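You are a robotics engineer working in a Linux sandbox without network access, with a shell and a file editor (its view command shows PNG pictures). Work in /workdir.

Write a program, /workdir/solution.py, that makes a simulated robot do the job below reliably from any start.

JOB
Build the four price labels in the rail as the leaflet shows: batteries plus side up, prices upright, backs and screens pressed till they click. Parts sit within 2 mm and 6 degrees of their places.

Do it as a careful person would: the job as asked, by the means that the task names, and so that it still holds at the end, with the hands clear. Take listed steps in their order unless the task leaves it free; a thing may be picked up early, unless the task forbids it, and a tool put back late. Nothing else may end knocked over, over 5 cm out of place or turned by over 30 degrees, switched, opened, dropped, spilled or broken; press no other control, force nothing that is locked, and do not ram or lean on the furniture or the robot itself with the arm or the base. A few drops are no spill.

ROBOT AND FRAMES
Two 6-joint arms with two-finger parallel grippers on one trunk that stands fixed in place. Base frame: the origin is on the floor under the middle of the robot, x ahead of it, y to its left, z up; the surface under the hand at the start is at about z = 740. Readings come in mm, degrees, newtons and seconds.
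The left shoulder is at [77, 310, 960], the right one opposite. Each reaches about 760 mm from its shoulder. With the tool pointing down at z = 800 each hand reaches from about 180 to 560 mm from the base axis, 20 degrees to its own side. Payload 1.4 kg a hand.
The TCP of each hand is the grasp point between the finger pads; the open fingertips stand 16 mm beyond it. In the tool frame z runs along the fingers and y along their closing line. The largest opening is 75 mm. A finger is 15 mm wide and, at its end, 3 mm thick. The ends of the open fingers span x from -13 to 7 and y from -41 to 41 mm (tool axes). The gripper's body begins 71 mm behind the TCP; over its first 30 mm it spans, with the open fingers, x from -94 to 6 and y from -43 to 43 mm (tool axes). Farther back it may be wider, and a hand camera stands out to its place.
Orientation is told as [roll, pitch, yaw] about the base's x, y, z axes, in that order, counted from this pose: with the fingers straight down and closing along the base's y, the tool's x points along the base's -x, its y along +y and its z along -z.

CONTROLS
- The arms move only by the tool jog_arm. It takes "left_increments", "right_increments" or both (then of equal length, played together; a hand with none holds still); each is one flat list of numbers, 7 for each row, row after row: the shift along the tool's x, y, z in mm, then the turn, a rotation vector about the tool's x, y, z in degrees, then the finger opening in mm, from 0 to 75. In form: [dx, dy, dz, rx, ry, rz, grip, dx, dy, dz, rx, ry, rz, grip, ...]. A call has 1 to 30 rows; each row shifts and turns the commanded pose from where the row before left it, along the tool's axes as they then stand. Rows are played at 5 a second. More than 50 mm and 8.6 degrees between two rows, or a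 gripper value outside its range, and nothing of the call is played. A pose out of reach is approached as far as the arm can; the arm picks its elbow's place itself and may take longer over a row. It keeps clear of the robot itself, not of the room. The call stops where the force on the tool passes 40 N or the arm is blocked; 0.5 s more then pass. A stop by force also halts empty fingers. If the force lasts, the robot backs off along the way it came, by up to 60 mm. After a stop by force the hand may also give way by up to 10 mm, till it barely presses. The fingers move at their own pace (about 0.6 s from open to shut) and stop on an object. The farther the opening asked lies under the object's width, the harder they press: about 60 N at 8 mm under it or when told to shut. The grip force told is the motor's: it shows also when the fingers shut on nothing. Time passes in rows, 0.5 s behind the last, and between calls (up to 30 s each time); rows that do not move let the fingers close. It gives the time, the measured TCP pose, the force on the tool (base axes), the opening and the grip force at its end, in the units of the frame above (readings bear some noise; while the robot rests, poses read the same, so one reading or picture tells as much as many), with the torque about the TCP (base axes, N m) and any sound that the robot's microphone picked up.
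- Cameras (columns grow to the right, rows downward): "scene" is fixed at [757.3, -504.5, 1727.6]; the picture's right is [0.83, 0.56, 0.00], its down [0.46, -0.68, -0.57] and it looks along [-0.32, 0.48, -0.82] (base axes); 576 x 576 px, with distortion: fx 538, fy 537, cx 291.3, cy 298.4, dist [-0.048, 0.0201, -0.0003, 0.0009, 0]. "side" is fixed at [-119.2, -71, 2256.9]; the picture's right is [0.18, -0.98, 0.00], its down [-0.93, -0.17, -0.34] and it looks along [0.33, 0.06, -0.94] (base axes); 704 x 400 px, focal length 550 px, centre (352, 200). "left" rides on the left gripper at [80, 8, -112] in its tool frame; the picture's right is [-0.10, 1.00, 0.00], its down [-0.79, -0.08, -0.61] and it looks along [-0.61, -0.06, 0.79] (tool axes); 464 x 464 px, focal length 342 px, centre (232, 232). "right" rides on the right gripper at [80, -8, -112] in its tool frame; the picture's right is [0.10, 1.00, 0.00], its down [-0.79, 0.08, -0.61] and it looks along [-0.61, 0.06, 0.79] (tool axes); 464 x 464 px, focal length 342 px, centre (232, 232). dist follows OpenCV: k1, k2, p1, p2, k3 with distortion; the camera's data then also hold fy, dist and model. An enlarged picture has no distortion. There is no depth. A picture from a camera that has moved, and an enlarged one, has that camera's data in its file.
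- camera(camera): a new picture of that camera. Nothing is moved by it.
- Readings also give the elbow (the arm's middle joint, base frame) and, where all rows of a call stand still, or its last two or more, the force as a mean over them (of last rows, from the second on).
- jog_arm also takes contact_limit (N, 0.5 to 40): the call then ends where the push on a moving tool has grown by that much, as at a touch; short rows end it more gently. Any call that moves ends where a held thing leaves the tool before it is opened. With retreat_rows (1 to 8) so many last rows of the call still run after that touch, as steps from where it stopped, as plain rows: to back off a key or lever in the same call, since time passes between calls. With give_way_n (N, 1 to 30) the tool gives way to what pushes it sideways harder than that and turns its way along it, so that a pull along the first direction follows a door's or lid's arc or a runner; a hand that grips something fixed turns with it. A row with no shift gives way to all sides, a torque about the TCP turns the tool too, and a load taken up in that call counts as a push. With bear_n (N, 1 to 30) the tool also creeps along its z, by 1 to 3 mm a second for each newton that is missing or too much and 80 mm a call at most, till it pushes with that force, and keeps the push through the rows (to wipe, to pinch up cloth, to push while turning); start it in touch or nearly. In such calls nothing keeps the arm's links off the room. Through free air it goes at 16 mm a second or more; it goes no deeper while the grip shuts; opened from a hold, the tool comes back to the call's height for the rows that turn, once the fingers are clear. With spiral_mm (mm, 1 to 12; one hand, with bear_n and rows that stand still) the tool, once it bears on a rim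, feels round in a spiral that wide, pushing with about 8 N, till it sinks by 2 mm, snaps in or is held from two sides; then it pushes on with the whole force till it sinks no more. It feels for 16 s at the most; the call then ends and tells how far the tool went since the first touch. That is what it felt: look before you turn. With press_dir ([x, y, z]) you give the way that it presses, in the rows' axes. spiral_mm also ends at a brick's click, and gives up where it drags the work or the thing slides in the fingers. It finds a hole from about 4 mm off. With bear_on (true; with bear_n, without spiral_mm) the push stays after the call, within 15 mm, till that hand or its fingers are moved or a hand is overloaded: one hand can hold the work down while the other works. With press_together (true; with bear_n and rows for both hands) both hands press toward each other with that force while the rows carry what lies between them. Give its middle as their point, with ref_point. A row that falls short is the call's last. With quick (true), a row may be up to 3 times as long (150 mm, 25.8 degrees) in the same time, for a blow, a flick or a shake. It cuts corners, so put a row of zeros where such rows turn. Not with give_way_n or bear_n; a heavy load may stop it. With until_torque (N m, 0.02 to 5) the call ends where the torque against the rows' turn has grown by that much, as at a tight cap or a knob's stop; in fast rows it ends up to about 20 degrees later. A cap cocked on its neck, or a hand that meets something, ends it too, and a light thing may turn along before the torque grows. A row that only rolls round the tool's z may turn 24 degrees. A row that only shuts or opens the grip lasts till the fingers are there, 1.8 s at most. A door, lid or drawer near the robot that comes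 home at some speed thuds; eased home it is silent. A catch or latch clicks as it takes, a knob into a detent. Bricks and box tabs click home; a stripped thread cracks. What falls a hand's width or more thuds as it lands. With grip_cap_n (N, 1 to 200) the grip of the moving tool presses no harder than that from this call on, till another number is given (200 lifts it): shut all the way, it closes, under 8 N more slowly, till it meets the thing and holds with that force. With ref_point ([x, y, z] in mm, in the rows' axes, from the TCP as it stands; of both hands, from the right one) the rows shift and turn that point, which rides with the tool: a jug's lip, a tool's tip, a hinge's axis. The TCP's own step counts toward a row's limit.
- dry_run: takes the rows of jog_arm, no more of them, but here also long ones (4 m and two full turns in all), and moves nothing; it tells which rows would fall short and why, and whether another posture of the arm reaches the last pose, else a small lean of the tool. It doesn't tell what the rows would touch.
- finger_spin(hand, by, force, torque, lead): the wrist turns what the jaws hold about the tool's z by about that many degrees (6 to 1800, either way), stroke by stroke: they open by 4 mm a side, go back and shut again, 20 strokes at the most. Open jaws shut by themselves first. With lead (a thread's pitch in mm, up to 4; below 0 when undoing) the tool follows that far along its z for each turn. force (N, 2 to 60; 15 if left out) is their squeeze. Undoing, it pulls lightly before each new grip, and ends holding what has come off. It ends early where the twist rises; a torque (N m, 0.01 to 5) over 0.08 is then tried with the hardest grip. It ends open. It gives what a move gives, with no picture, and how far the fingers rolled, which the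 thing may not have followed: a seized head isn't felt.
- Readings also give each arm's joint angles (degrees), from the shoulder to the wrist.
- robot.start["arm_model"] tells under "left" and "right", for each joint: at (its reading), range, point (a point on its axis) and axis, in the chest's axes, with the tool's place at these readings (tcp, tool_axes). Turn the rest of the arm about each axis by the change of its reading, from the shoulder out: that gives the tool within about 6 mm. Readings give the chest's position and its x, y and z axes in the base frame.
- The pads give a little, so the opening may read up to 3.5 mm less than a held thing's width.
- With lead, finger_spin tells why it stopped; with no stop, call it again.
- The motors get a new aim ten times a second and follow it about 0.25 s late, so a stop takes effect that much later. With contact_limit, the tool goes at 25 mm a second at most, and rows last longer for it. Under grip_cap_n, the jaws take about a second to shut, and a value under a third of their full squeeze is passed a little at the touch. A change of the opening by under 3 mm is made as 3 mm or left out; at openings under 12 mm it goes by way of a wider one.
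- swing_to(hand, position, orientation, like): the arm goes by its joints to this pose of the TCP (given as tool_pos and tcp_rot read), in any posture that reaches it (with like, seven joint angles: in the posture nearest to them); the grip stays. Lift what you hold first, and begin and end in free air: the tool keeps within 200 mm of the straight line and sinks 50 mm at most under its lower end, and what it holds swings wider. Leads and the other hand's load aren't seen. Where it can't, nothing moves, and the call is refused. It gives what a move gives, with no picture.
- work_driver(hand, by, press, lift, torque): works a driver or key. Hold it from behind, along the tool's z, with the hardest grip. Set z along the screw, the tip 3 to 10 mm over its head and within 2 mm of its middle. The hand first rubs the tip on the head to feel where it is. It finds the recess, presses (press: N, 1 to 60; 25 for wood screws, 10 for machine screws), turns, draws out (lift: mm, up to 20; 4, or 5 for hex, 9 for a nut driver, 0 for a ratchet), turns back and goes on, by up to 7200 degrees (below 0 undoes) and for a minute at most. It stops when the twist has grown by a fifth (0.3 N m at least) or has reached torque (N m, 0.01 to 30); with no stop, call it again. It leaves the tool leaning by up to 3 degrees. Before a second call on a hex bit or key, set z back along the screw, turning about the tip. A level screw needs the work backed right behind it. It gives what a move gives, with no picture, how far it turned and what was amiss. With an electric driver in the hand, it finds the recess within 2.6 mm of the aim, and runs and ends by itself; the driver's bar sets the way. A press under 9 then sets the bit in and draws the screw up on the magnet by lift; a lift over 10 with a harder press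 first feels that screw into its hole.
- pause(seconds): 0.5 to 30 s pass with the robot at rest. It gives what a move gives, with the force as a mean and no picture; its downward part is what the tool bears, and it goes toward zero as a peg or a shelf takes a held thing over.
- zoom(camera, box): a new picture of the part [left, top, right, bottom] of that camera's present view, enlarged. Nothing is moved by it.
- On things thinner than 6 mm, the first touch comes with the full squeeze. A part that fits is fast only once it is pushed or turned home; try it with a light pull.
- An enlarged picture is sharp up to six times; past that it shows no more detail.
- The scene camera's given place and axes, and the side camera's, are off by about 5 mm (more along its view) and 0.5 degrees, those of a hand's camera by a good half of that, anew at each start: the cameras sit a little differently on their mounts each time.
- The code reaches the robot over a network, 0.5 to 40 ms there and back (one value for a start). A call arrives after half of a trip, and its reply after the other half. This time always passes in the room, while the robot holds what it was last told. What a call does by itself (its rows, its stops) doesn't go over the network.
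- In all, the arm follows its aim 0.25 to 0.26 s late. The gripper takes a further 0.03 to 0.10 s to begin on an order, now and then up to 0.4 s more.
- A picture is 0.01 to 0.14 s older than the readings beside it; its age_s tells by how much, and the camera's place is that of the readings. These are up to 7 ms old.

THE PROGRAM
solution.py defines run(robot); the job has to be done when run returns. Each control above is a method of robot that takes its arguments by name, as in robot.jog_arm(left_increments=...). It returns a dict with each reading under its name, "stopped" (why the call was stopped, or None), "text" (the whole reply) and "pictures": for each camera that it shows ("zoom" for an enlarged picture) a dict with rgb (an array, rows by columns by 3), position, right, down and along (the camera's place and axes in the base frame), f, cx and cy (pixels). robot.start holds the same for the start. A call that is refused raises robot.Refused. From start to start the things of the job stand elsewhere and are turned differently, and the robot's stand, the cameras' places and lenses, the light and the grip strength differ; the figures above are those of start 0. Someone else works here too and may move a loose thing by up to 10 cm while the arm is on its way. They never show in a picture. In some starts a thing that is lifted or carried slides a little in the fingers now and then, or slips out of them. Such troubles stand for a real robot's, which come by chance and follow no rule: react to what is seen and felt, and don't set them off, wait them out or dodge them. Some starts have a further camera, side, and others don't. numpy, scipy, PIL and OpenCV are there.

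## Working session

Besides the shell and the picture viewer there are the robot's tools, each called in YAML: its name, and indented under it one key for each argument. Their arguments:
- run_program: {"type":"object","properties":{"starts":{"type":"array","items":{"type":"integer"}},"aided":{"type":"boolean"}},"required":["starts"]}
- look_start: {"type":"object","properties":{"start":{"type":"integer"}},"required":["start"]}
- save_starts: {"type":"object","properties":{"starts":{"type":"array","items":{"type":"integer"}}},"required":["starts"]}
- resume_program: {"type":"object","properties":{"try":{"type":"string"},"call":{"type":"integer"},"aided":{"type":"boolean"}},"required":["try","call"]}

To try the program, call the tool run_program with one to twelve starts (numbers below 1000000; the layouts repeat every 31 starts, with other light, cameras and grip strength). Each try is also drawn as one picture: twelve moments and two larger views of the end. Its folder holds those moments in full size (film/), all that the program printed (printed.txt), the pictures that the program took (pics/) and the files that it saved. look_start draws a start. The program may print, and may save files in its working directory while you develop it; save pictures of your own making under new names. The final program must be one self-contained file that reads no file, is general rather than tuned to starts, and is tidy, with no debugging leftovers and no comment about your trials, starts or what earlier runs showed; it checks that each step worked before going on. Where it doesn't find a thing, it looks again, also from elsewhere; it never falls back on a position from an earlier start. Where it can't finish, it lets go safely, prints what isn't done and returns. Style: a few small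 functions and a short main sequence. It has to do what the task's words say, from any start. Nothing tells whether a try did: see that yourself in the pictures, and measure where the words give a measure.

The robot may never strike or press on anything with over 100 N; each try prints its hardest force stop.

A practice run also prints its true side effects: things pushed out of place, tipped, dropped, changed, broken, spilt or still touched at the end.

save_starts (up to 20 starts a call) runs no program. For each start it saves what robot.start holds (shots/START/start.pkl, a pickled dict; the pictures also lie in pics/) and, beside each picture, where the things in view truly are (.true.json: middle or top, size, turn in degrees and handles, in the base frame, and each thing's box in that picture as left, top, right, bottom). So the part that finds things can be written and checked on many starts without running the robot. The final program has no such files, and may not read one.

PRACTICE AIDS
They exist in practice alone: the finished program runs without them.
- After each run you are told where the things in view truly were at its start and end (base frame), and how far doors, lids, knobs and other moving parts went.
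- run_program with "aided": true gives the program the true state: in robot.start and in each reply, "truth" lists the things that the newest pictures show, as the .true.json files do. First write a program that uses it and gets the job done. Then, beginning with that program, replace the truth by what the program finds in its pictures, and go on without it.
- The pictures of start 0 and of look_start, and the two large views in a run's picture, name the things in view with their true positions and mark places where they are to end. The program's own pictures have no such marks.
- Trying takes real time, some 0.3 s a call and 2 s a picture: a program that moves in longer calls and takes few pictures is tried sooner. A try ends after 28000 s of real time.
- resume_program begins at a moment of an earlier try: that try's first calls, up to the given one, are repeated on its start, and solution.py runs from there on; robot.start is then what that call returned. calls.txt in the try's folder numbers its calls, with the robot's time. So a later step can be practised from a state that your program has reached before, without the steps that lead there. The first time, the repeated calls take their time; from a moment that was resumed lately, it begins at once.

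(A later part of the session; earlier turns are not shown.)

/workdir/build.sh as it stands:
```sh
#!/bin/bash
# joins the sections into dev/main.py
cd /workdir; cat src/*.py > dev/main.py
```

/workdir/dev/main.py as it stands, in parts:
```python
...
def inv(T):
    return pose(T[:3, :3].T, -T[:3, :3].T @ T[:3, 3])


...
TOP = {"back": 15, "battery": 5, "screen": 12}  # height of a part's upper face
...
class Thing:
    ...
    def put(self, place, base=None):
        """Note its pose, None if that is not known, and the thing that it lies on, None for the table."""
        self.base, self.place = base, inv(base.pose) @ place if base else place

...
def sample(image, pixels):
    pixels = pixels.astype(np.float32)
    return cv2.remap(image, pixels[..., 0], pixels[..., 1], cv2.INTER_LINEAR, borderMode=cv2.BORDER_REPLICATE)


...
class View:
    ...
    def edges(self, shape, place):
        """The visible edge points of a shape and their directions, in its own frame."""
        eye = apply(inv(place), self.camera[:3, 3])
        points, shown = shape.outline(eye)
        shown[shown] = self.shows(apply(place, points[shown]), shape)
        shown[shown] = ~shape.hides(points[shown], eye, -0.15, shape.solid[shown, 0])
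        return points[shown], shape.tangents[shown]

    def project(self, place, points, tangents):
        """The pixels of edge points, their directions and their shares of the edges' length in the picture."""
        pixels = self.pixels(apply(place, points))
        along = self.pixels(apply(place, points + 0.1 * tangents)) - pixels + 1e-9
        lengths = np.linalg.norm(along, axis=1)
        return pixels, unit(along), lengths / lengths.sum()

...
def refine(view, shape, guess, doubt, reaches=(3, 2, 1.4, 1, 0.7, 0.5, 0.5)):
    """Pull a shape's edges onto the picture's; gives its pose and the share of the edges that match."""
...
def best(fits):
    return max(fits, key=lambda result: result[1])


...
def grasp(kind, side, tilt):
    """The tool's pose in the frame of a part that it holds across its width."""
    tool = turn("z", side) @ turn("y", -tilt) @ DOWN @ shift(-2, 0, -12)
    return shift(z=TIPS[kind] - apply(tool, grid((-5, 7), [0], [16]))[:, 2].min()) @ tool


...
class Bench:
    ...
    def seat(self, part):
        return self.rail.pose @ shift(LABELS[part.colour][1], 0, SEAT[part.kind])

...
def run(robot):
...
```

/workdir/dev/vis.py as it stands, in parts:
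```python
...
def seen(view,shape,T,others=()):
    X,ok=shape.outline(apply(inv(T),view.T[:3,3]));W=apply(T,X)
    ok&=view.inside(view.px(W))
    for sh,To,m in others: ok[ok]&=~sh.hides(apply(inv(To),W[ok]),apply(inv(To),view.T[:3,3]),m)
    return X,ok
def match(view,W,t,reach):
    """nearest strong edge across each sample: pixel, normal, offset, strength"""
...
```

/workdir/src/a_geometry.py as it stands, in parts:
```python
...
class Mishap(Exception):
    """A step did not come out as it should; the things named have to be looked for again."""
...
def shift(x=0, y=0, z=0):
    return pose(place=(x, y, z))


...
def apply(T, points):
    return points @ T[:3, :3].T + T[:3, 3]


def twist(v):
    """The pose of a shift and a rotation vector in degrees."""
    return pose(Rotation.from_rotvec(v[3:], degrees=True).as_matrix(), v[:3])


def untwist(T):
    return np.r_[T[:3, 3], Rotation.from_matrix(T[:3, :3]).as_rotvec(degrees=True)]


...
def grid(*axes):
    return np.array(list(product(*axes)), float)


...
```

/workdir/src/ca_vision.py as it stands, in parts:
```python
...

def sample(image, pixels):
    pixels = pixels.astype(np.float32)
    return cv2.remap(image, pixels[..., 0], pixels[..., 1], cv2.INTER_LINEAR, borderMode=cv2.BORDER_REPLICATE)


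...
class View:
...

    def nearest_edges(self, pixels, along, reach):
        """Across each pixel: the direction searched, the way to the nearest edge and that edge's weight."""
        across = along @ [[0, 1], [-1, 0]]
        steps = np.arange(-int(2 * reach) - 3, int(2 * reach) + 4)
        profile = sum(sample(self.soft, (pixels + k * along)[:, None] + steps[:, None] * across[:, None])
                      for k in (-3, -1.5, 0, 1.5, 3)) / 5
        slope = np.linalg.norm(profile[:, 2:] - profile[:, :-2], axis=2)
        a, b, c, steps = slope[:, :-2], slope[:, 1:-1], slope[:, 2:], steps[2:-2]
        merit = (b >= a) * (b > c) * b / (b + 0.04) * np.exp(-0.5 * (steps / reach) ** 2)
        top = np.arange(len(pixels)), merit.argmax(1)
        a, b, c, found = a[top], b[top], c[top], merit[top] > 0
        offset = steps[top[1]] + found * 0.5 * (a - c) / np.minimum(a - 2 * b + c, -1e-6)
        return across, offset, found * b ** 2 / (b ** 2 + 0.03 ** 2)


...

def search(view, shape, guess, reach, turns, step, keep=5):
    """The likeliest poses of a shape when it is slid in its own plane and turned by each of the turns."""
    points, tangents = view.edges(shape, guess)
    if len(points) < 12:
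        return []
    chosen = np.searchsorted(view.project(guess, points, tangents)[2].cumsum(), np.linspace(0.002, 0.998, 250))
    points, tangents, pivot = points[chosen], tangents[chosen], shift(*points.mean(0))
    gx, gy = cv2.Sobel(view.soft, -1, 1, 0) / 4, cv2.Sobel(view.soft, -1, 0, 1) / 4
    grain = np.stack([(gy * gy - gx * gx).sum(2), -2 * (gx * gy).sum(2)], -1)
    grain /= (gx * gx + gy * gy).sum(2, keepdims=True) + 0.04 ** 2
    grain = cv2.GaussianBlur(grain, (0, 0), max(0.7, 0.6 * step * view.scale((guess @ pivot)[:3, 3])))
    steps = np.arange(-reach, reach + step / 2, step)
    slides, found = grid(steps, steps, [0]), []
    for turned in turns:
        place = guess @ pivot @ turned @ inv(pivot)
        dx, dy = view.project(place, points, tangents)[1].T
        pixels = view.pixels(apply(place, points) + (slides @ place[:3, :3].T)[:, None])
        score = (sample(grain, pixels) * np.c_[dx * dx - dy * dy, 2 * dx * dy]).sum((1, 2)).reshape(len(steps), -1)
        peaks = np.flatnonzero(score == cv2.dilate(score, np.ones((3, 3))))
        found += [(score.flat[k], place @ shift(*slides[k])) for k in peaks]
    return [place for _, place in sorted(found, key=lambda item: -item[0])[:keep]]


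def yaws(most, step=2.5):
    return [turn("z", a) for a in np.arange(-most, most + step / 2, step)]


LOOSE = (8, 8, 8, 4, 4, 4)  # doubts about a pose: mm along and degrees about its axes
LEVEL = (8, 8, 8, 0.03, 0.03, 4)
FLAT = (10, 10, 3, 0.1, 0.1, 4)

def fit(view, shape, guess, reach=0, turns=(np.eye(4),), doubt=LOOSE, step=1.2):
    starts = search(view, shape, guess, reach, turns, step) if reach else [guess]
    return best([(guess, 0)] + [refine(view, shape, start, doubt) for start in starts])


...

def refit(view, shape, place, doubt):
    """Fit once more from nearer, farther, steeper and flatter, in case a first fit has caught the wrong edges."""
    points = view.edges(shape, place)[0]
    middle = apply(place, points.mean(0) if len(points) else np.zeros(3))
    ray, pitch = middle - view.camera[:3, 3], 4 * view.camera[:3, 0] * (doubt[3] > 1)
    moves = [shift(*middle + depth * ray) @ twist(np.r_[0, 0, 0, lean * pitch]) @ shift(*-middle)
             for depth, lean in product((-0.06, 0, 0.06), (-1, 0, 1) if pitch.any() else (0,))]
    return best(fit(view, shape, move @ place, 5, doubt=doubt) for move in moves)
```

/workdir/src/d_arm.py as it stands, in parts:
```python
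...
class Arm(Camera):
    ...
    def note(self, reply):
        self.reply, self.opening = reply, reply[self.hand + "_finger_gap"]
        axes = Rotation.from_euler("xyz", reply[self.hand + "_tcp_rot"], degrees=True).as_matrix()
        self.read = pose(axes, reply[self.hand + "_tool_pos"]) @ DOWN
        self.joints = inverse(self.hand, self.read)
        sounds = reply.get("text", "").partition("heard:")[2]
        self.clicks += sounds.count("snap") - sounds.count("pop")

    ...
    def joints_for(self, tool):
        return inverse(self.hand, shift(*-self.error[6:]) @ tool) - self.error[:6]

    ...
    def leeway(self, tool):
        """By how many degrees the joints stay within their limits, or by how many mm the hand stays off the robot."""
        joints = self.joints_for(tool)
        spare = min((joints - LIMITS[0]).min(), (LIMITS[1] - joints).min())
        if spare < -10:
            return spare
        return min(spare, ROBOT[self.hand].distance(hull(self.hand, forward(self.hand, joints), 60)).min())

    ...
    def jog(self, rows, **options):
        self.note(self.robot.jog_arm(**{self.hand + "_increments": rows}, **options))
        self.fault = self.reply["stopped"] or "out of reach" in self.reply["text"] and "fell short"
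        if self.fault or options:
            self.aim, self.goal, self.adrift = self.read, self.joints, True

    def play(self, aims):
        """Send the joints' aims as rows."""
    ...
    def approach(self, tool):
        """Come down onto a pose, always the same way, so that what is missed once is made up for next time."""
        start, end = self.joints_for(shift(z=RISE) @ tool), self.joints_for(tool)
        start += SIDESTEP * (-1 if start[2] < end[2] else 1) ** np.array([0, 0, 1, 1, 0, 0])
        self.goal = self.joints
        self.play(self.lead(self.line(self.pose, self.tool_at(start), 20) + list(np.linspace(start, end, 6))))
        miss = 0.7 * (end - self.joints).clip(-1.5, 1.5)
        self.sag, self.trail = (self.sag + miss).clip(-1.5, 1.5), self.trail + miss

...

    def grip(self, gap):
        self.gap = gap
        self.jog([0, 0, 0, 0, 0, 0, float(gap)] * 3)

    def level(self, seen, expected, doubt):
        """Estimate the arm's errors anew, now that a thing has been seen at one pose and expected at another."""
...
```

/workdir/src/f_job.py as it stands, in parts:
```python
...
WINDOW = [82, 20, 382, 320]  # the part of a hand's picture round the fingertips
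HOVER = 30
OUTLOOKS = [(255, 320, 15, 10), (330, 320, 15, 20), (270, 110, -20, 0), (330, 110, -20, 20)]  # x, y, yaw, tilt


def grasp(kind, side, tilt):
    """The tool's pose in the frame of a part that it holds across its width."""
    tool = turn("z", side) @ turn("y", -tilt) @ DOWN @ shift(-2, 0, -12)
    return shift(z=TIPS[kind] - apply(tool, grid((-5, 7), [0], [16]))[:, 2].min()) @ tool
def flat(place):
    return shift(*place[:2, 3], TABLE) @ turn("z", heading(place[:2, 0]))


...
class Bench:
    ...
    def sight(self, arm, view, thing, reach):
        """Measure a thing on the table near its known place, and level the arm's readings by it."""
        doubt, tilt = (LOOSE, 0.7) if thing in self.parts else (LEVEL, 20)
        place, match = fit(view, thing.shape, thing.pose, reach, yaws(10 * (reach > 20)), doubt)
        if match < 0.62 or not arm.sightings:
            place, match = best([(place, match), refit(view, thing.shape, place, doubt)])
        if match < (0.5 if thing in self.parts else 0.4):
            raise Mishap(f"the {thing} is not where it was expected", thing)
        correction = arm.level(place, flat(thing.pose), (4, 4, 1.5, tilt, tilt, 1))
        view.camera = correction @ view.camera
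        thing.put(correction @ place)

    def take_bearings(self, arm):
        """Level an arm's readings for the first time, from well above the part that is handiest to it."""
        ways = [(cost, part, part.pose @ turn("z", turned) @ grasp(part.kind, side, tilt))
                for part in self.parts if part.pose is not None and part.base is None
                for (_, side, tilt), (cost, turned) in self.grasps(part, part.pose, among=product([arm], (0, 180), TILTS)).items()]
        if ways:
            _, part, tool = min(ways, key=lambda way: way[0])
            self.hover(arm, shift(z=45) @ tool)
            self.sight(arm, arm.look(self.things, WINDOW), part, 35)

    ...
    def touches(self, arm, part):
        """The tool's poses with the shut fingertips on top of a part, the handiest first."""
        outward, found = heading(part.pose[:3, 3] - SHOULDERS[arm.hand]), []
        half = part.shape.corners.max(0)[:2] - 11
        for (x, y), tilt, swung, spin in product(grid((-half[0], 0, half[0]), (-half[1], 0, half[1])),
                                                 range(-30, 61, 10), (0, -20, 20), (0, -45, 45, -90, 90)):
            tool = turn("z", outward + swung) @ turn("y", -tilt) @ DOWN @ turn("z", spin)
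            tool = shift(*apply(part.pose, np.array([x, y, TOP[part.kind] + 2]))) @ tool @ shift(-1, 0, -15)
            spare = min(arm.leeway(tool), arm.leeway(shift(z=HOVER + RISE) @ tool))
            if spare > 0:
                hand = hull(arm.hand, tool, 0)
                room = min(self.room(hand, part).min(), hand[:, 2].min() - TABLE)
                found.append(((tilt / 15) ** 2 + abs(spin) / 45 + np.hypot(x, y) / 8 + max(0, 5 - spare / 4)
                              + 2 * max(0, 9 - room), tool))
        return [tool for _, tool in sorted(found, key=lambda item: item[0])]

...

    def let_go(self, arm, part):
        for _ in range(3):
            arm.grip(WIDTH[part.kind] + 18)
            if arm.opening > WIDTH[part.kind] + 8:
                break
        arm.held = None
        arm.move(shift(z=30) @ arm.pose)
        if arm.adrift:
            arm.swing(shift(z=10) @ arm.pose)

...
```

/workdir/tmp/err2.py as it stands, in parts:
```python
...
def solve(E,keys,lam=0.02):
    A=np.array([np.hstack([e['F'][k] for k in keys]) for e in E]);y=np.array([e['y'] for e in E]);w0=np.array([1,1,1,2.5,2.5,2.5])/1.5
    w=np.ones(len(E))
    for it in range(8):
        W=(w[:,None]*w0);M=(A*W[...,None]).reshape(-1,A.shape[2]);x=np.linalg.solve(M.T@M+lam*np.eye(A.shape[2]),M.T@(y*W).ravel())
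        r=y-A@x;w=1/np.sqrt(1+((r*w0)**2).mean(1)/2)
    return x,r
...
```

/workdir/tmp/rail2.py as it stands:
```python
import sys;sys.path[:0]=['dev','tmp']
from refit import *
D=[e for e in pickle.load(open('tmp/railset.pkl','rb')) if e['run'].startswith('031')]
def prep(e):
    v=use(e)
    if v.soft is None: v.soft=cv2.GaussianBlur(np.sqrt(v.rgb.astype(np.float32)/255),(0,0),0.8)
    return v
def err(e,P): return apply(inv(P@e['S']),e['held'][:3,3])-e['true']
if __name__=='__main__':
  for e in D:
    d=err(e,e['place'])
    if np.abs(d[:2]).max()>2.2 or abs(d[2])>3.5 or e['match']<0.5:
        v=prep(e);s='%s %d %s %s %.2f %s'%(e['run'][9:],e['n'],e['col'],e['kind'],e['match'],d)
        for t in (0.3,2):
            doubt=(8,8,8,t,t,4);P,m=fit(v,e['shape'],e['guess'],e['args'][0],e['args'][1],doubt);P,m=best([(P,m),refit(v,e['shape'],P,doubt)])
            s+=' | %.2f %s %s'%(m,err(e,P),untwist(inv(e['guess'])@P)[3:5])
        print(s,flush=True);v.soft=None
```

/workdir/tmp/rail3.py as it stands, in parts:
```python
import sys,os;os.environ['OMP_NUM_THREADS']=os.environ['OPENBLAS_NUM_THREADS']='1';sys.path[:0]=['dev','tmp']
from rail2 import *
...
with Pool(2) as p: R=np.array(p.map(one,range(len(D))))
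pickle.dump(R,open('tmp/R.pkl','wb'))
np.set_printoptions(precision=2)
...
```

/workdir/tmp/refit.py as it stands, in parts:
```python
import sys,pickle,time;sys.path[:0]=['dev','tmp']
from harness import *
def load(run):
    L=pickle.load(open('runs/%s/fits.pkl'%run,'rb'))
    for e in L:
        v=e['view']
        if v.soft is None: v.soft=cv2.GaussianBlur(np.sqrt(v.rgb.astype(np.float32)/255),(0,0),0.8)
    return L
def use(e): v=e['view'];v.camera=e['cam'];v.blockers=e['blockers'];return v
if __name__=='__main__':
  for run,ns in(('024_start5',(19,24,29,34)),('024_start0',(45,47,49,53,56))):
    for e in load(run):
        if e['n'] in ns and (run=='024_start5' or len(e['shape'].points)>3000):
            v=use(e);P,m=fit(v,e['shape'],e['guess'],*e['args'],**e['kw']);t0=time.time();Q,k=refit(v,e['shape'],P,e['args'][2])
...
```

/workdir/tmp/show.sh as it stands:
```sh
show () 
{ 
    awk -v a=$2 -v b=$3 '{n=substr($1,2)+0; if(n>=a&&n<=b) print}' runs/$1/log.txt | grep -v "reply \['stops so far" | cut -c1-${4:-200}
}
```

View /workdir/tmp/m.png

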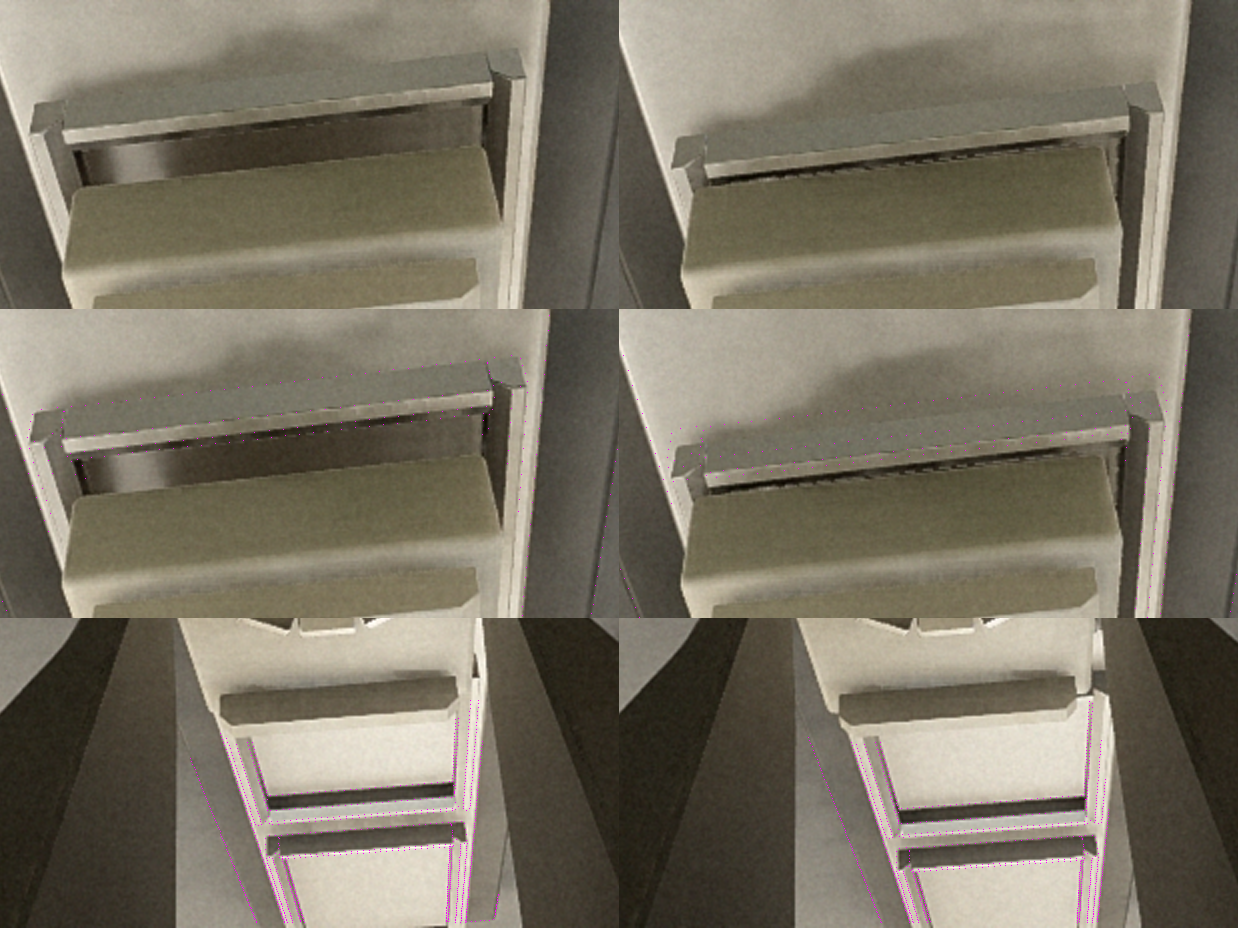

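```bash
cd /workdir; cat > tmp/expl.py <<'E'
import sys,os;os.environ['OMP_NUM_THREADS']=os.environ['OPENBLAS_NUM_THREADS']='1';sys.path[:0]=['dev','tmp']
from rail2 import *
cv2.setNumThreads(1)
from scipy.ndimage import gaussian_filter1d
def explore(view,shape,place,doubt,S=300,R=60,blurs=(6,4,3,2,1.5,1,1),width=0.35,keep=3,N=250):
    points,tangents=view.edges(shape,place)
    if len(points)<12: return place,0
    chosen=np.searchsorted(view.project(place,points,tangents)[2].cumsum(),np.linspace(0.002,0.998,N))
    points,tangents=points[chosen],tangents[chosen];pivot=shift(*points.mean(0))
    pixels,along,_=view.project(place,points,tangents);across=along@[[0,1],[-1,0]]
    steps=np.arange(-R-2,R+3)
    profile=sum(sample(view.soft,(pixels+k*along)[:,None]+steps[:,None]*across[:,None]) for k in(-3,-1.5,0,1.5,3))/5
    slope=np.linalg.norm(profile[:,2:]-profile[:,:-2],axis=2);a,b,c=slope[:,:-2],slope[:,1:-1],slope[:,2:]
    peaks=(b>=a)*(b>c)*b**2/(b**2+0.03**2)
    nudged=[apply(place@pivot@twist(e)@inv(pivot),points) for e in np.eye(6)*1e-3]
    slopes=((view.pixels(np.array(nudged))-pixels)*across).sum(2)/1e-3
    prior=np.diag(1/np.square(doubt));rng=np.random.default_rng(0);o=np.arange(-R,R+1)
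    scale=view.scale((place@pivot)[:3,3])
    ch=rng.multivariate_normal(np.zeros(6),np.linalg.inv(slopes@slopes.T/N/(4*scale)**2+prior/0.5),S)
    outer=(slopes[:,None]*slopes).reshape(36,N);rows=np.arange(N)
    for blur in blurs:
        K=np.exp(-0.5*((o[:,None]-o)/blur)**2)
        M=peaks[:,None,:]*K;near=M.argmax(2);tab=M.max(2)
        for _ in range(2):
            at=np.clip(np.rint(ch@slopes).astype(int)+R,0,2*R);w=tab[rows,at]/blur**2;t=o[near[rows,at]]
            ch=np.linalg.solve((w@outer.T).reshape(-1,6,6)+prior,((w*t)@slopes.T)[...,None])[...,0]
    K=np.exp(-0.5*((o[:,None]-o)/1.0)**2);tab=(peaks[:,None,:]*K).max(2)
    score=tab[rows,np.clip(np.rint(ch@slopes).astype(int)+R,0,2*R)].mean(1);tops=[]
    for k in np.argsort(-score):
        if all(np.std((ch[k]-ch[j])@slopes)>1 for j in tops): tops.append(k)
        if len(tops)==keep: break
    return best(refine(view,shape,place@pivot@twist(ch[k])@inv(pivot),doubt,(1,0.7,0.5,0.5)) for k in tops)
def one(k):
    e=D[k];v=prep(e);doubt=(8,8,8,1.5,1.5,4)
    t0=time.time();a=fit(v,e['shape'],e['guess'],e['args'][0],e['args'][1],doubt);out=[(a,time.time()-t0)]
    for kw in VAR:
        t0=time.time();out.append((best([a,explore(v,e['shape'],a[0],doubt,**kw)]),time.time()-t0))
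    v.soft=None
    return [np.r_[m,err(e,P),untwist(inv(e['guess'])@P)[3:5],t] for (P,m),t in out]
if __name__=='__main__':
  from multiprocessing import Pool
  R0=pickle.load(open('tmp/R.pkl','rb'));K=[k for k in range(len(D)) if R0[k,0,0]<0.58 or np.abs(R0[k,:,1:4]).max()>2.2];print(len(K),R0[K,:,0].mean(0))
  VAR=eval(sys.argv[1])
  with Pool(2) as p: R=np.array(p.map(one,K))
  np.set_printoptions(precision=2)
  for j in range(R.shape[1]):
    print(j,'match',R[:,j,0].mean().round(3),R[:,j,0].min().round(2),'std',R[:,j,1:6].std(0),'bad',((np.abs(R[:,j,1:3]).max(1)>2.2)|(np.abs(R[:,j,3])>3.5)).sum(),'t %.2f'%R[:,j,6].mean())
  np.set_printoptions(precision=1)
  for k,r in zip(K,R):
    e=D[k]
    if np.abs(r[1:,1:3]).max()>2.6 or abs(r[1:,3]).max()>3: print(e['run'][9:],e['n'],e['col'],e['kind'],*['| %.2f %s'%(x[0],x[1:4]) for x in r])
E
time python tmp/expl.py "[{},dict(blurs=(4,3,2,1.5,1)),dict(S=1000,blurs=(4,3,2,1.5,1)),dict(S=1000,blurs=(3,2,1))]"
```

```text
82 [0.5 0.6 0.7]
0 match 0.618 0.43 std [1.78 0.66 1.06 0.64 0.71] bad 13 t 0.61
1 match 0.657 0.51 std [1.01 0.57 0.74 0.61 0.78] bad 5 t 0.38
2 match 0.654 0.51 std [1.23 0.56 0.73 0.62 0.78] bad 7 t 0.34
3 match 0.655 0.5 std [1.46 0.56 0.73 0.61 0.78] bad 6 t 0.37
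4 match 0.654 0.5 std [1.46 0.56 0.75 0.63 0.79] bad 6 t 0.33
110 73 white back | 0.50 [-10.    0.4   1.4] | 0.61 [-1.1  0.6  1.7] | 0.51 [-6.   0.4  0.2] | 0.50 [-10.    0.4   1.4] | 0.50 [-10.    0.4   1.4]
118 94 white back | 0.68 [-4.9  0.2  1.3] | 0.80 [-1.   0.2  0.9] | 0.73 [-3.5  0.2  1.1] | 0.80 [-1.   0.2  0.9] | 0.80 [-1.   0.2  0.9]
96 187 white battery | 0.48 [-3.1  0.4  2.2] | 0.57 [-2.9  0.4  1.6] | 0.57 [-2.9  0.4  1.6] | 0.58 [-2.9  0.3  1.6] | 0.58 [-2.9  0.4  1.6]
real	1m26.820s
user	2m43.541s
sys	0m2.083s
```

```bash
cd /workdir; sed -i 's/keep=3,N=250):/keep=3,N=250,wide=4,pr=0.5):/; s/(4\*scale)\*\*2+prior\/0.5/(wide*scale)**2+prior\/pr/' tmp/expl.py; time python tmp/expl.py "[dict(wide=8,R=80),dict(wide=8,pr=1,R=80,blurs=(10,7,5,3.5,2.5,1.5,1)),dict(wide=6,blurs=(8,6,4,3,2,1.5,1,1),keep=5),dict(S=100)]"
```

```text
82 [0.5 0.6 0.7]
0 match 0.618 0.43 std [1.78 0.66 1.06 0.64 0.71] bad 13 t 0.64
1 match 0.655 0.51 std [1.38 0.56 0.73 0.62 0.78] bad 6 t 0.47
2 match 0.656 0.51 std [1.37 0.56 0.73 0.59 0.78] bad 6 t 0.44
3 match 0.658 0.51 std [1.02 0.56 0.73 0.6  0.78] bad 5 t 0.55
4 match 0.655 0.51 std [1.04 0.56 0.73 0.64 0.78] bad 6 t 0.38
110 82 white back | 0.61 [-5.4  0.5  0.2] | 0.62 [-8.9  0.4 -0.2] | 0.63 [-8.8  0.4 -0.2] | 0.68 [-0.4  0.5 -0.1] | 0.69 [-0.4  0.5 -0.2]
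96 187 white battery | 0.48 [-3.1  0.4  2.2] | 0.57 [-2.9  0.4  1.6] | 0.57 [-2.9  0.4  1.6] | 0.57 [-2.9  0.4  1.6] | 0.57 [-2.9  0.3  1.6]
real	1m46.677s
user	3m15.639s
sys	0m6.497s
```

```bash
cd /workdir; source tmp/show.sh; show 031_start122 190 204 190;  show 031_start122 224 245 190; ls runs/031_start122/*.pkl; cat > tmp/j.py <<'E'
import sys;sys.path[:0]=['dev','tmp']
from harness import *
import glob
fs=sorted(glob.glob('runs/031_start122/state_*.pkl'),key=lambda f:int(f.split('_')[-1][:-4]))
for f in fs:
    n=int(f.split('_')[-1][:-4])
    if 185<n<230:
        b=pickle.load(open(f,'rb'));p=b.parts[6];print(n,p,[ (a.sag,a.trail) for a in b.arms])
        for a in b.arms:
            for side in(0,180):
                T=b.seat(p)@shift(z=9)@grasp('battery',side,30);print(a.hand,side,a.joints_for(T),a.leeway(T))
E
python tmp/j.py
```

```text
[191 379] am [ 3.2 -0.1 8.2 -0.2 0.2 0.4]
[192 381] am [ 2.8 0.1 5.6 -0.2 0.5 0.1]
[193 384] am [ 1.4 -0.6 5.1 0.2 0. -0.2]
[194 384] sight board 0.70 [-1.6 0.7 1.2 -0. 0. 0.5] err [ 0.3 0.2 0.1 1.5 2.4 -0. 8.9 4.4 0.2]
[194 384] on base red label's battery 0.66 [-0.7 0.3 -0. -0. -0. 0. ]
[195 386] am [ 2.8 0.3 5.3 0.1 0.4 -0.1]
[196 389] am [ 2.2 0.7 5.8 -0.1 0.2 -0.1]
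[197 391] am [ 1.8 -0. 4.7 0. 0.2 0. ]
[198 392] grip 22.7
[199 392] held 0.71 [ 3.5 -0.1 10.6 -0. 30. 0. ] over seat [-78. 109.9 -17.3 -0.2 -0.7 56.4] true [-98.1 1.4 0. -63. 0. ]
[201 398] am [ 3.4 -0.6 7.5 0.2 0.1 -0.4]
[202 400] am [ 1.7 0.1 4.9 0.3 0. -0. ]
[203 402] am [ 3.2 -0.8 4.1 0.3 0.4 -0.2]
[204 402] held same [ 3.5 -0.1 10.6 -0. 30. 0. ] over seat [-0.9 -0.9 14.8 -0.4 0.4 -0. ] true [ -1.1 2.8 15. -45. 2. ]
[204 402] sight rail 0.51>0.52 [-0.2 -3.6 -2.5 -0. -0. -0.1] err [0.4 0.3 0.2 1.2 2.5 0.2 8.2 3.8 0.3]
[225 453] push 3 off [-4.6 -2.9 -8.4 -0. 0.3 -0.5] F [-3.2, 5.6, 15.2]
[226 455] reply ["left hand out of reach, approached as far as the arm can: row 1 (row 1: the arm can't take that pose from this posture; short by 0.0 mm and 4.0 degrees)"]
[228 457] PLAN red label's battery [330. -60. 740. -90.] true [([471.0, 137.0, 774.0], -47.0, 1), ([469.0, 33.0, 774.0], -155.0, 0), ([332.0, -55.0, 743.0], -125.0, 0), ([588.0, -48.0, 759.0
[231 472] am [-0. -0.9 -1.2 0.2 0.1 0. ]
[232 472] sight red label's battery 0.82 [-1.1 2. -1.6 -0.2 0.4 10. ] err [ 0.1 0.1 0. -2.8 -0.3 -1.8 -11.9 -2.7 4.5]
[233 474] am [-0.2 0.1 -2.5 0.1 0.2 -0.3]
[234 477] am [-0.8 -0.6 -2.1 0.1 0.1 0.1]
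[235 479] am [-0.2 0.7 -2.1 -0.2 0.2 0.1]
[236 480] grip 22.7
[237 480] held 0.79 [ 1.7 0. 17.7 15.7 -0. 179.3] over seat [ -7.9 -131.8 -31.2 -0.5 0.1 11.3] true [-98.1 1.4 0. -63. 0. ]
[239 486] am [ 0.5 -1.7 6.8 0. -0.2 -0.1]
[240 488] am [ 0.2 -0.3 1.4 0.2 -0.3 -0.1]
[241 488] held same [ 1.7 0. 17.7 15.7 -0. 179.3] over seat [-0.2 0.4 18.6 0.2 0.3 0.1] true [ 3.1 -2.1 18. -44. 1. ]
[241 488] sight rail 0.60>0.60 [-3.1 2.7 -0.4 -0. -0. -0.2] err [ 0.1 0.1 -0. -2.7 -0.4 -1.8 -12.2 -3.3 4. ]
[242 493] am [ 0.9 0.5 1.6 -0.4 0.2 0.1]
[243 495] am [ 0. 0.7 1.2 -0.1 -0.3 -0. ]
[244 495] held same [ 1.7 0. 17.7 15.7 -0. 179.3] over seat [-0.3 -0.7 7.8 -0.1 0.3 0. ] true [ 0. -0.2 7. -44. 1. ]
[244 495] sight rail 0.61>0.61 [-0.1 -0.7 -0.5 -0. -0. 0.1] err [ 0.1 0. -0. -2.6 -0.4 -1.8 -11.9 -3.1 3.6]
[245 499] push 3 off [-0.3 -0.3 -1. -0. -0.4 0.3] F [0.1, 0.3, 6.0]
runs/031_start122/fits.pkl
runs/031_start122/state_102.pkl
runs/031_start122/state_125.pkl
runs/031_start122/state_145.pkl
runs/031_start122/state_167.pkl
runs/031_start122/state_189.pkl
runs/031_start122/state_228.pkl
runs/031_start122/state_248.pkl
runs/031_start122/state_264.pkl
runs/031_start122/state_274.pkl
runs/031_start122/state_295.pkl
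runs/031_start122/state_306.pkl
runs/031_start122/state_31.pkl
runs/031_start122/state_328.pkl
runs/031_start122/state_350.pkl
runs/031_start122/state_46.pkl
runs/031_start122/state_71.pkl
runs/031_start122/state_92.pkl
189 red label's battery [(array([-0.5, -1.5,  1.5, -1. , -0.2,  0.1]), array([-0.2, -3. ,  0.8, -0.1, -0.8,  0.9])), (array([-0.1, -0.2, -0.1,  0.1, -0.1, -0.3]), array([-0.4, -0.2,  0.6,  1. , -0.7,  0.5]))]
left 0 [-39.5  58.5  58.6  42.1  20.9  48.6] 18.615416280244034
left 180 [ -47.3   82.6   13.7  104.8  -22.9 -139.4] -29.4110829113649
right 0 [ 33.9  74.2  28.8  98.   24.3 131.6] -21.56464476513443
right 180 [ 23.7  45.2  84.4  39.  -26.6 -59. ] 43.01667666232986
228 red label's battery [(array([-0.2, -1.5,  1.5, -0.1, -0. ,  0.9]), array([-0.5, -2.7,  0.8,  0.8, -0.7,  0.1])), (array([-0.1, -0.2, -0.1,  0.1, -0.1, -0.3]), array([-0.4, -0.2,  0.6,  1. , -0.7,  0.5]))]
left 0 [-39.9  57.5  60.8  40.7  20.6  48.3] 20.765288249039635
left 180 [ -47.7   82.5   13.6  104.7  -23.3 -139.7] -29.65278691589134
right 0 [ 34.2  72.9  32.3  96.2  24.4 132.2] -22.178957512415394
right 180 [ 24.   44.9  85.7  37.8 -26.1 -58.6] 44.18811311078241
```

```bash
cd /workdir; cat > tmp/slips.py <<'E'
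import re,glob,numpy as np
for f in sorted(glob.glob('runs/0[2-9]*/log.txt'))[-int(__import__('sys').argv[1]):]:
    last=None;n=0;out=[]
    for l in open(f):
        if ' grip ' in l: last=None;n+=1
        if 'left the tool' in l or 'thud' in l: out.append(l.strip()[:100])
        m=re.match(r'\[(\d+) \d+\] held (\S+) \[([^\]]*)\]',l)
        if m:
            h=np.array(m.group(3).split(),float)
            if last is not None and (np.abs(h-last)[:3].max()>1.8 or np.abs(np.abs(h)-np.abs(last))[3:].max()>2): out.append('%s %s %s'%(m.group(1),m.group(2),(h-last).round(1)))
            last=h
    print(f[5:-8],n,'; '.join(out))
E
python tmp/slips.py 27 | cut -c1-300
```

```text
024_start0 17 178 0.81 [ 2.3 -0.1 -0.1  0.1  0.   0. ]
024_start24 14 
024_start5 0 
024_start8 4 
025_start0 1 
027_start0 3 
027_start24 2 
027_start5 2 
027_start8 6 
028_start2 0 
028_start5 0 
028_start8 0 
030_start0 14 177 0.81 [ 2.4  0.3  0.4 -6.2 -0.  -0.3]
030_start24 14 200 0.84 [-4.5 -0.1 -0.4  0.   0.4  0. ]; 205 0.83 [ 3.  -0.2  2.1 -0.2  1.   0.1]
030_start5 14 147 0.74 [-3.6  0.3  5.6  0.   0.   0. ]
030_start8 11 180 0.55 [-0.1  1.2  4.1 -0.  12.   0. ]; 212 0.73 [-3.  -0.3  5.2  0.   0.   0. ]; [225 472] reply stopped in row 4 (left hand): the held thing left the tool; the commanded pose is no; [225 472] !! Trying again: the left arm stopped in row 4 (left hand): the held thing left the tool; 
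031_start107 14 
031_start110 16 
031_start111 17 
031_start118 4 
031_start120 13 
031_start122 16 
031_start96 17 
031_start99 14 214 0.75 [ 0.3  0.3  0.5  0.  -3.  -0.1]
```

```bash
cd /workdir; cp -r src tmp/src_031; python - <<'E'
import re
p='src/ca_vision.py';s=open(p).read()
a=s.index('    def nearest_edges');b=s.index('def search(')
s=s[:a]+'''    def spaced_edges(self, shape, place):
        """As edges, but 250 of them that lie evenly spaced in the picture."""
        points, tangents = self.edges(shape, place)
        if len(points) < 12:
            return points[:0], tangents[:0]
        chosen = np.searchsorted(self.project(place, points, tangents)[2].cumsum(), np.linspace(0.002, 0.998, 250))
        return points[chosen], tangents[chosen]

    def crossings(self, pixels, along, reach):
        """Step by step on a line across each pixel: how far off an edge lies there and how clear it is, from 0 to 1."""
        steps, across = np.arange(-reach - 2, reach + 3), along @ ACROSS
        profile = sum(sample(self.soft, (pixels + k * along)[:, None] + steps[:, None] * across[:, None])
                      for k in (-3, -1.5, 0, 1.5, 3)) / 5
        slope = np.linalg.norm(profile[:, 2:] - profile[:, :-2], axis=2)
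        a, b, c = slope[:, :-2], slope[:, 1:-1], slope[:, 2:]
        peak = (b >= a) * (b > c)
        return steps[2:-2] + peak * 0.5 * (a - c) / np.minimum(a - 2 * b + c, -1e-6), peak * b

    def slopes(self, place, pivot, points, along):
        """By how many pixels the edges move sideways for each mm along and each degree about the pivot's axes."""
        moved = self.pixels(np.array([apply(nudged(place, pivot, e), points) for e in np.eye(7, 6) * 1e-3]))
        return ((moved[:6] - moved[6]) * (along @ ACROSS)).sum(2) / 1e-3


def refine(view, shape, guess, doubt, reaches=(3, 2, 1.4, 1, 0.7, 0.5, 0.5)):
    """Pull a shape's edges onto the picture's; gives its pose and the share of the edges that match."""
    prior, change, place, pivot = np.diag(1 / np.square(doubt)), np.zeros(6), guess, None
    for number, reach in enumerate(reaches):
        if number % 2 == 0:
            points, tangents = view.edges(shape, place)
        if len(points) < 12:
            return guess, 0
        pivot = points.mean(0) if pivot is None else pivot
        reach = max(1.3, reach * view.scale(apply(guess, pivot)))
        pixels, along, share = view.project(place, points, tangents)
        offsets, contrast = view.crossings(pixels, along, int(2 * reach) + 1)
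        nearest = np.arange(len(points)), (contrast / (contrast + 0.04) * bell(offsets, reach)).argmax(1)
        offset, weight = offsets[nearest], clarity(contrast[nearest]) * share * len(share)
        slopes, step = view.slopes(place, pivot, points, along), np.zeros(6)
        for _ in range(4):
            trust = weight / (1 + ((offset - step @ slopes) / (0.6 * reach)) ** 2) ** 2 / (1.5 * reach) ** 2
            step = np.linalg.solve(slopes * trust @ slopes.T + prior, slopes @ (trust * offset) - prior @ change)
        change += step
        place = nudged(guess, pivot, change)
    return place, np.mean(weight * bell(offset - step @ slopes, 0.6 * reach))


'''+s[b:]
s=s.replace('how far off an edge lies there and how clear it is, from 0 to 1.','how far off the edge there lies, and its contrast.')
s=s.replace('''    points, tangents = view.edges(shape, guess)
    if len(points) < 12:
        return []
    chosen = np.searchsorted(view.project(guess, points, tangents)[2].cumsum(), np.linspace(0.002, 0.998, 250))
    points, tangents, pivot = points[chosen], tangents[chosen], shift(*points.mean(0))
''','''    points, tangents = view.spaced_edges(shape, guess)
    if len(points) == 0:
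        return []
    pivot = shift(*points.mean(0))
''')
s=s.replace('''def sample(image''','''ACROSS = np.array([[0, 1], [-1, 0]])  # turns a direction in a picture by a right angle


def bell(x, width):
    return np.exp(-0.5 * (x / width) ** 2)


def clarity(contrast):
    return contrast ** 2 / (contrast ** 2 + 0.03 ** 2)


def nudged(place, pivot, change):
    return place @ shift(*pivot) @ twist(change) @ shift(*-pivot)


def sample(image''',1)
a=s.index('def refit(')
s=s[:a]+'''def refit(view, shape, place, doubt, reach=60):
    """Fit once more from hundreds of poses round about, in case a first fit has caught neighbouring edges."""
    points, tangents = view.spaced_edges(shape, place)
    if len(points) == 0:
        return place, 0
    pivot, rows, prior = points.mean(0), np.arange(len(points)), np.diag(1 / np.square(doubt))
    pixels, along, _ = view.project(place, points, tangents)
    (offsets, contrast), slopes = view.crossings(pixels, along, reach), view.slopes(place, pivot, points, along)
    spread = np.linalg.inv(slopes @ slopes.T / len(points) / (6 * view.scale(apply(place, pivot))) ** 2 + 2 * prior)
    changes = np.random.default_rng(0).multivariate_normal(np.zeros(6), spread, 300)
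    for blur in (8, 6, 4, 3, 2, 1.5, 1):
        pulls = clarity(contrast)[:, None] * bell(offsets[:, None] - np.arange(-reach, reach + 1)[:, None], blur)
        strongest, strength = pulls.argmax(2), pulls.max(2) / blur ** 2
        for _ in range(3):
            at = rows, np.rint(changes @ slopes).clip(-reach, reach).astype(int) + reach
            weighted, aims = strength[at][:, None] * slopes, offsets[rows, strongest[at]]
            changes = np.linalg.solve(weighted @ slopes.T + prior, weighted @ aims[..., None])[..., 0]
    distinct = []
    for change in changes[np.argsort(-strength[at].sum(1))]:
        if len(distinct) < 5 and all(np.std((change - other) @ slopes) > 1 for other in distinct):
            distinct.append(change)
    return best(refine(view, shape, nudged(place, pivot, change), doubt, (1, 0.7, 0.5, 0.5)) for change in distinct)


'''
s=s.replace("LEVEL = (8, 8, 8, 0.03, 0.03, 4)","LEVEL = (8, 8, 8, 1.5, 1.5, 4)")
open(p,'w').write(s)
E
./build.sh; cat > tmp/part3.py <<'E'
import sys,os;os.environ['OMP_NUM_THREADS']=os.environ['OPENBLAS_NUM_THREADS']='1';sys.path[:0]=['dev','tmp']
from refit import *
cv2.setNumThreads(1)
def one(run):
    L=pickle.load(open('runs/%s/fits.pkl'%run,'rb'));seen=set();out=[]
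    for e in L:
        if len(e['args'])==3 and e['args'][0] in(30,35) and e['args'][2][:3]==(8,8,8) and e['shape'].corners[:,0].max()<150 and (e['n'],id(e['shape'])) not in seen:
            seen.add((e['n'],id(e['shape'])));v=use(e);v.soft=cv2.GaussianBlur(np.sqrt(v.rgb.astype(np.float32)/255),(0,0),0.8)
            old=max((x for x in L if x['n']==e['n'] and x['shape'] is e['shape']),key=lambda x:x['match'])
            doubt=LOOSE if e['shape'].corners[:,0].max()<100 else LEVEL
            a=fit(v,e['shape'],e['guess'],*e['args'][:2],doubt);t0=time.time();b=best([a,refit(v,e['shape'],a[0],doubt)]);v.soft=None
            out.append((run[9:],e['n'],int(e['shape'].corners[:,0].max()),e['match'],old['match'],a[1],b[1],time.time()-t0,untwist(inv(old['place'])@b[0])))
    return out
from multiprocessing import Pool
with Pool(2) as p: R=sum(p.map(one,[r for r in sorted(os.listdir('runs')) if r.startswith('031')]),[])
print(len(R),np.mean([r[3:8] for r in R],0).round(3).tolist())
for r in R:
    if r[6]<r[4]-0.02 or r[6]>r[4]+0.06: print(*r[:3],*['%.2f'%x for x in r[3:7]],r[8])
E
time python tmp/part3.py
```

```text
136 [0.81, 0.811, 0.822, 0.826, 0.478]
107 154 125 0.77 0.77 0.85 0.85 [-1.  -0.5 -0.4 -0.9  0.7 -0.7]
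110 175 125 0.73 0.73 0.83 0.83 [-0.7  0.1  0.3 -0.4  0.7 -0.5]
110 201 125 0.69 0.69 0.77 0.77 [ 0.1 -0.7 -0.4 -1.  -0.   0.2]
110 237 125 0.65 0.65 0.69 0.76 [-0.2 -0.6 -1.7 -3.3  0.6 -0.1]
111 140 125 0.71 0.71 0.79 0.79 [ 0.8 -1.7 -1.4 -0.9 -0.   0.2]
111 173 125 0.77 0.77 0.83 0.84 [ 1.2 -1.9 -2.6 -1.6 -0.7  0.4]
120 151 125 0.72 0.72 0.79 0.79 [-0.3 -0.   0.2 -0.6  1.  -0.1]
120 171 125 0.70 0.70 0.74 0.78 [-0.1  0.1  0.3  2.3  0.3  0. ]
122 172 125 0.76 0.76 0.78 0.82 [-1.2 -1.2 -1.5 -1.2  0.7 -0.5]
122 194 125 0.70 0.70 0.76 0.77 [-1.8 -2.1 -2.4 -1.6  1.5 -1. ]
122 251 125 0.69 0.69 0.76 0.76 [ 0.2 -1.1 -1.2 -1.2  0.   0. ]
96 178 125 0.68 0.68 0.72 0.75 [-1.4 -1.7 -1.6 -1.3  1.2 -1.1]
96 218 125 0.62 0.62 0.78 0.78 [ 1.  -1.4 -1.5 -1.8 -0.6  0.5]
96 238 125 0.68 0.68 0.78 0.79 [ 0.7 -1.4 -1.8 -2.1 -0.4  0.3]
99 149 125 0.56 0.56 0.65 0.66 [-3.4 -2.6 -4.2 -2.   2.  -1.1]
99 168 125 0.66 0.66 0.77 0.79 [-0.4 -0.5 -1.4 -3.4  1.1 -0.2]
99 186 125 0.64 0.64 0.77 0.81 [-0.9  0.6  2.5 -1.8  1.1 -0.2]
real	1m25.739s
user	2m14.505s
sys	0m8.775s
```

```bash
cd /workdir; python - <<'E'
p='src/ca_vision.py';s=open(p).read()
s=s.replace('''LOOSE = (8, 8, 8, 4, 4, 4)  # doubts about a pose: mm along and degrees about its axes
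LEVEL = (8, 8, 8, 1.5, 1.5, 4)
''','''LOOSE = (8, 8, 8, 4, 4, 4)  # doubts about a pose: mm along and degrees about its axes
''')
open(p,'w').write(s)

p='src/f_job.py';s=open(p).read()
a=s.index('        doubt, tilt = (LOOSE, 0.7)');b=s.index('    def take_bearings')
s=s[:a]+'''        before, after = DOUBTS[thing.kind]
        place, match = fit(view, thing.shape, thing.pose, reach, yaws(10 * (reach > 20 and before[5] > 1)), before)
        place, match = best([(place, match), refit(view, thing.shape, place, before)])
        if match < (0.5 if thing in self.parts else 0.42):
            raise Mishap(f"the {thing} is not where it was expected", thing)
        near = shift((inv(place) @ arm.pose)[0, 3] * (thing not in self.parts))
        correction = arm.level(place @ near, flat(thing.pose @ near), after)
        view.camera = correction @ view.camera
        thing.put(correction @ place)

'''+s[b:]
s=s.replace('''HOVER = 30
''','''HOVER = 30
# The doubts about a thing's pose before and after a close look at it.
DOUBTS = {"back": (LOOSE, (4, 4, 1.5, 0.7, 0.7, 1)), "screen": (LOOSE, (4, 4, 1.5, 0.7, 0.7, 1)),
          "rail": ((8, 8, 8, 1.5, 1.5, 4), (4, 4, 1.5, 0.7, 0.7, 1)),
          "board": ((8, 8, 8, 0.03, 0.03, 4), (4, 4, 1.5, 20, 20, 1)),
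          "battery": ((8, 8, 4, 0.03, 0.03, 0.03), (4, 4, 3, 20, 20, 20))}
''')
s=s.replace('''        half = part.shape.corners.max(0)[:2] - 11
        for (x, y), tilt, swung, spin in product(grid((-half[0], 0, half[0]), (-half[1], 0, half[1])),
                                                 range(-30, 61, 10), (0, -20, 20), (0, -45, 45, -90, 90)):
''','''        room = max(0, part.shape.corners[:, 0].max() - 22)  # nearer to an edge, the part would tip over
        for x, tilt, swung, spin in product((-room, 0, room), range(-30, 61, 10), (0, -20, 20), (0, -45, 45, -90, 90)):
'''.replace('room','end'))
s=s.replace("np.array([x, y, TOP[part.kind] + 2])","np.array([x, 0, TOP[part.kind] + 2])").replace("np.hypot(x, y) / 8","abs(x) / 8")
s=s.replace('''    def let_go(self, arm, part):
        for _ in range(3):
''','''    def let_go(self, arm, part):
        if not arm.adrift:
            arm.relax()
        for _ in range(3):
''')
open(p,'w').write(s)

p='src/d_arm.py';s=open(p).read()
s=s.replace("(self.sag + miss).clip(-1.5, 1.5)","(self.sag + miss).clip(-3, 3)")
s=s.replace('''    def grip(self, gap):''','''    def relax(self):
        """Stop pushing, so that the hand stays where it is when the fingers open."""
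        self.goal, self.trail = self.joints, self.trail / 2
        self.play([self.goal + self.trail])

    def grip(self, gap):''')
s=s.replace('''        self.note(self.robot.jog_arm(**{self.hand + "_increments": rows}, **options))
        self.fault = self.reply["stopped"] or "out of reach" in self.reply["text"] and "fell short"
''','''        try:
            self.note(self.robot.jog_arm(**{self.hand + "_increments": rows}, **options))
            self.fault = self.reply["stopped"] or "out of reach" in self.reply["text"] and "fell short"
        except self.robot.Refused as refusal:
            self.fault = f"would not move: {refusal}"
''')
open(p,'w').write(s)
E
./build.sh; cat tmp/plan3.py; cat tmp/plan2.py
```

```text
import sys;sys.path[:0]=['dev','tmp']
from plan2 import *
def sim(i):
    b=bench(i);out=[]
    posts = sorted((b.board.pose @ shift(x, 0, POST_TOP) for x in POSTS), key=lambda T: (inv(b.rail.pose) @ T)[0, 3])
    for bat,post in zip([p for p in b.parts if p.kind=='battery'],posts): bat.put(post,b.board)
    for p in b.parts:
        s=''
        for k in range(5):
            a,g,spot=b.plan(p)
            if a is None:
                try: a,t,pull=b.plan_drag(p)
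                except Mishap as m: s+='FAIL ';break
                T=p.pose@t;s+='D(%.0f,%.0f|%.0f,%.0f t%.0f)'%(*t[:2,3],*pull[:2,3],np.degrees(np.arccos(-T[2,2])));p.put(pull@p.pose);continue
            s+=a.hand[0]+'%.0f'%np.degrees(np.arccos(-g[2,2]))
            if spot is None: break
            p.put(spot);s+='>'
        else: s+='LOOP'
        out.append(s);b.accept(p)
    return ' '.join(out)
if __name__=='__main__':
    b=bench(0);print([round(a.leeway(outlook(a,*o))) for a in b.arms[:1] for o in OUTLOOKS])
    for i in map(int,sys.argv[1:]):
        t0=time.time();print(i,sim(i),'%.0fs'%(time.time()-t0),flush=True)
import sys,pickle,time;sys.path[:0]=['dev','tmp']
from harness import *
from lay2 import things
def bench(i):
    class R: start=pickle.load(open(f'shots/{i}/start.pkl','rb'))
    b=Bench(R);T=things(i);D={t['name']:t for t in T}
    for p in b.things:
        if p.kind!='battery' and name_of(p) in D: p.put(truth_pose(D[name_of(p)]))
    if b.leaflet.pose is None:
        for c in ('side','scene'):
            p=R.start['pictures'][c];P,m=sweep(View(p,camera_pose(p),[]),b.leaflet.shape,700,(-120,-90,-60))
            if m>0.6: b.leaflet.put(P);break
    return b
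if __name__=='__main__':
  b=bench(0);print([(leeway(a.hand,outlook(a,*o)),inverse(a.hand,outlook(a,*o))) for a in b.arms[:1] for o in OUTLOOKS])
  for i in (5,6,8,10,13,16,18,20,22,24,25,29):
    b=bench(i)
    for p in b.parts:
        if p.kind=='battery' or b.grasps(p,p.pose,ALIKE[p.kind]): continue
        t0=time.time()
        try: a,t,pull=b.plan_drag(p)
        except Mishap as m: print(i,m);continue
        T=p.pose@t;h=hull(a.hand,T,0);print(i,p,'%.0f'%np.linalg.norm((p.pose[:3,3]-SHOULDERS[a.hand])[:2]),t[:3,3],'tilt %.0f'%np.degrees(np.arccos(-T[2,2])),inverse(a.hand,T),'room %.0f'%b.room(h,p).min(),'low %.0f'%(h[len(h)//3:,2].min()-TABLE),pull[:2,3],'%.1f'%(time.time()-t0),end=' ')
        p.put(pull@p.pose);print(len(b.grasps(p,p.pose,ALIKE[p.kind])))
```

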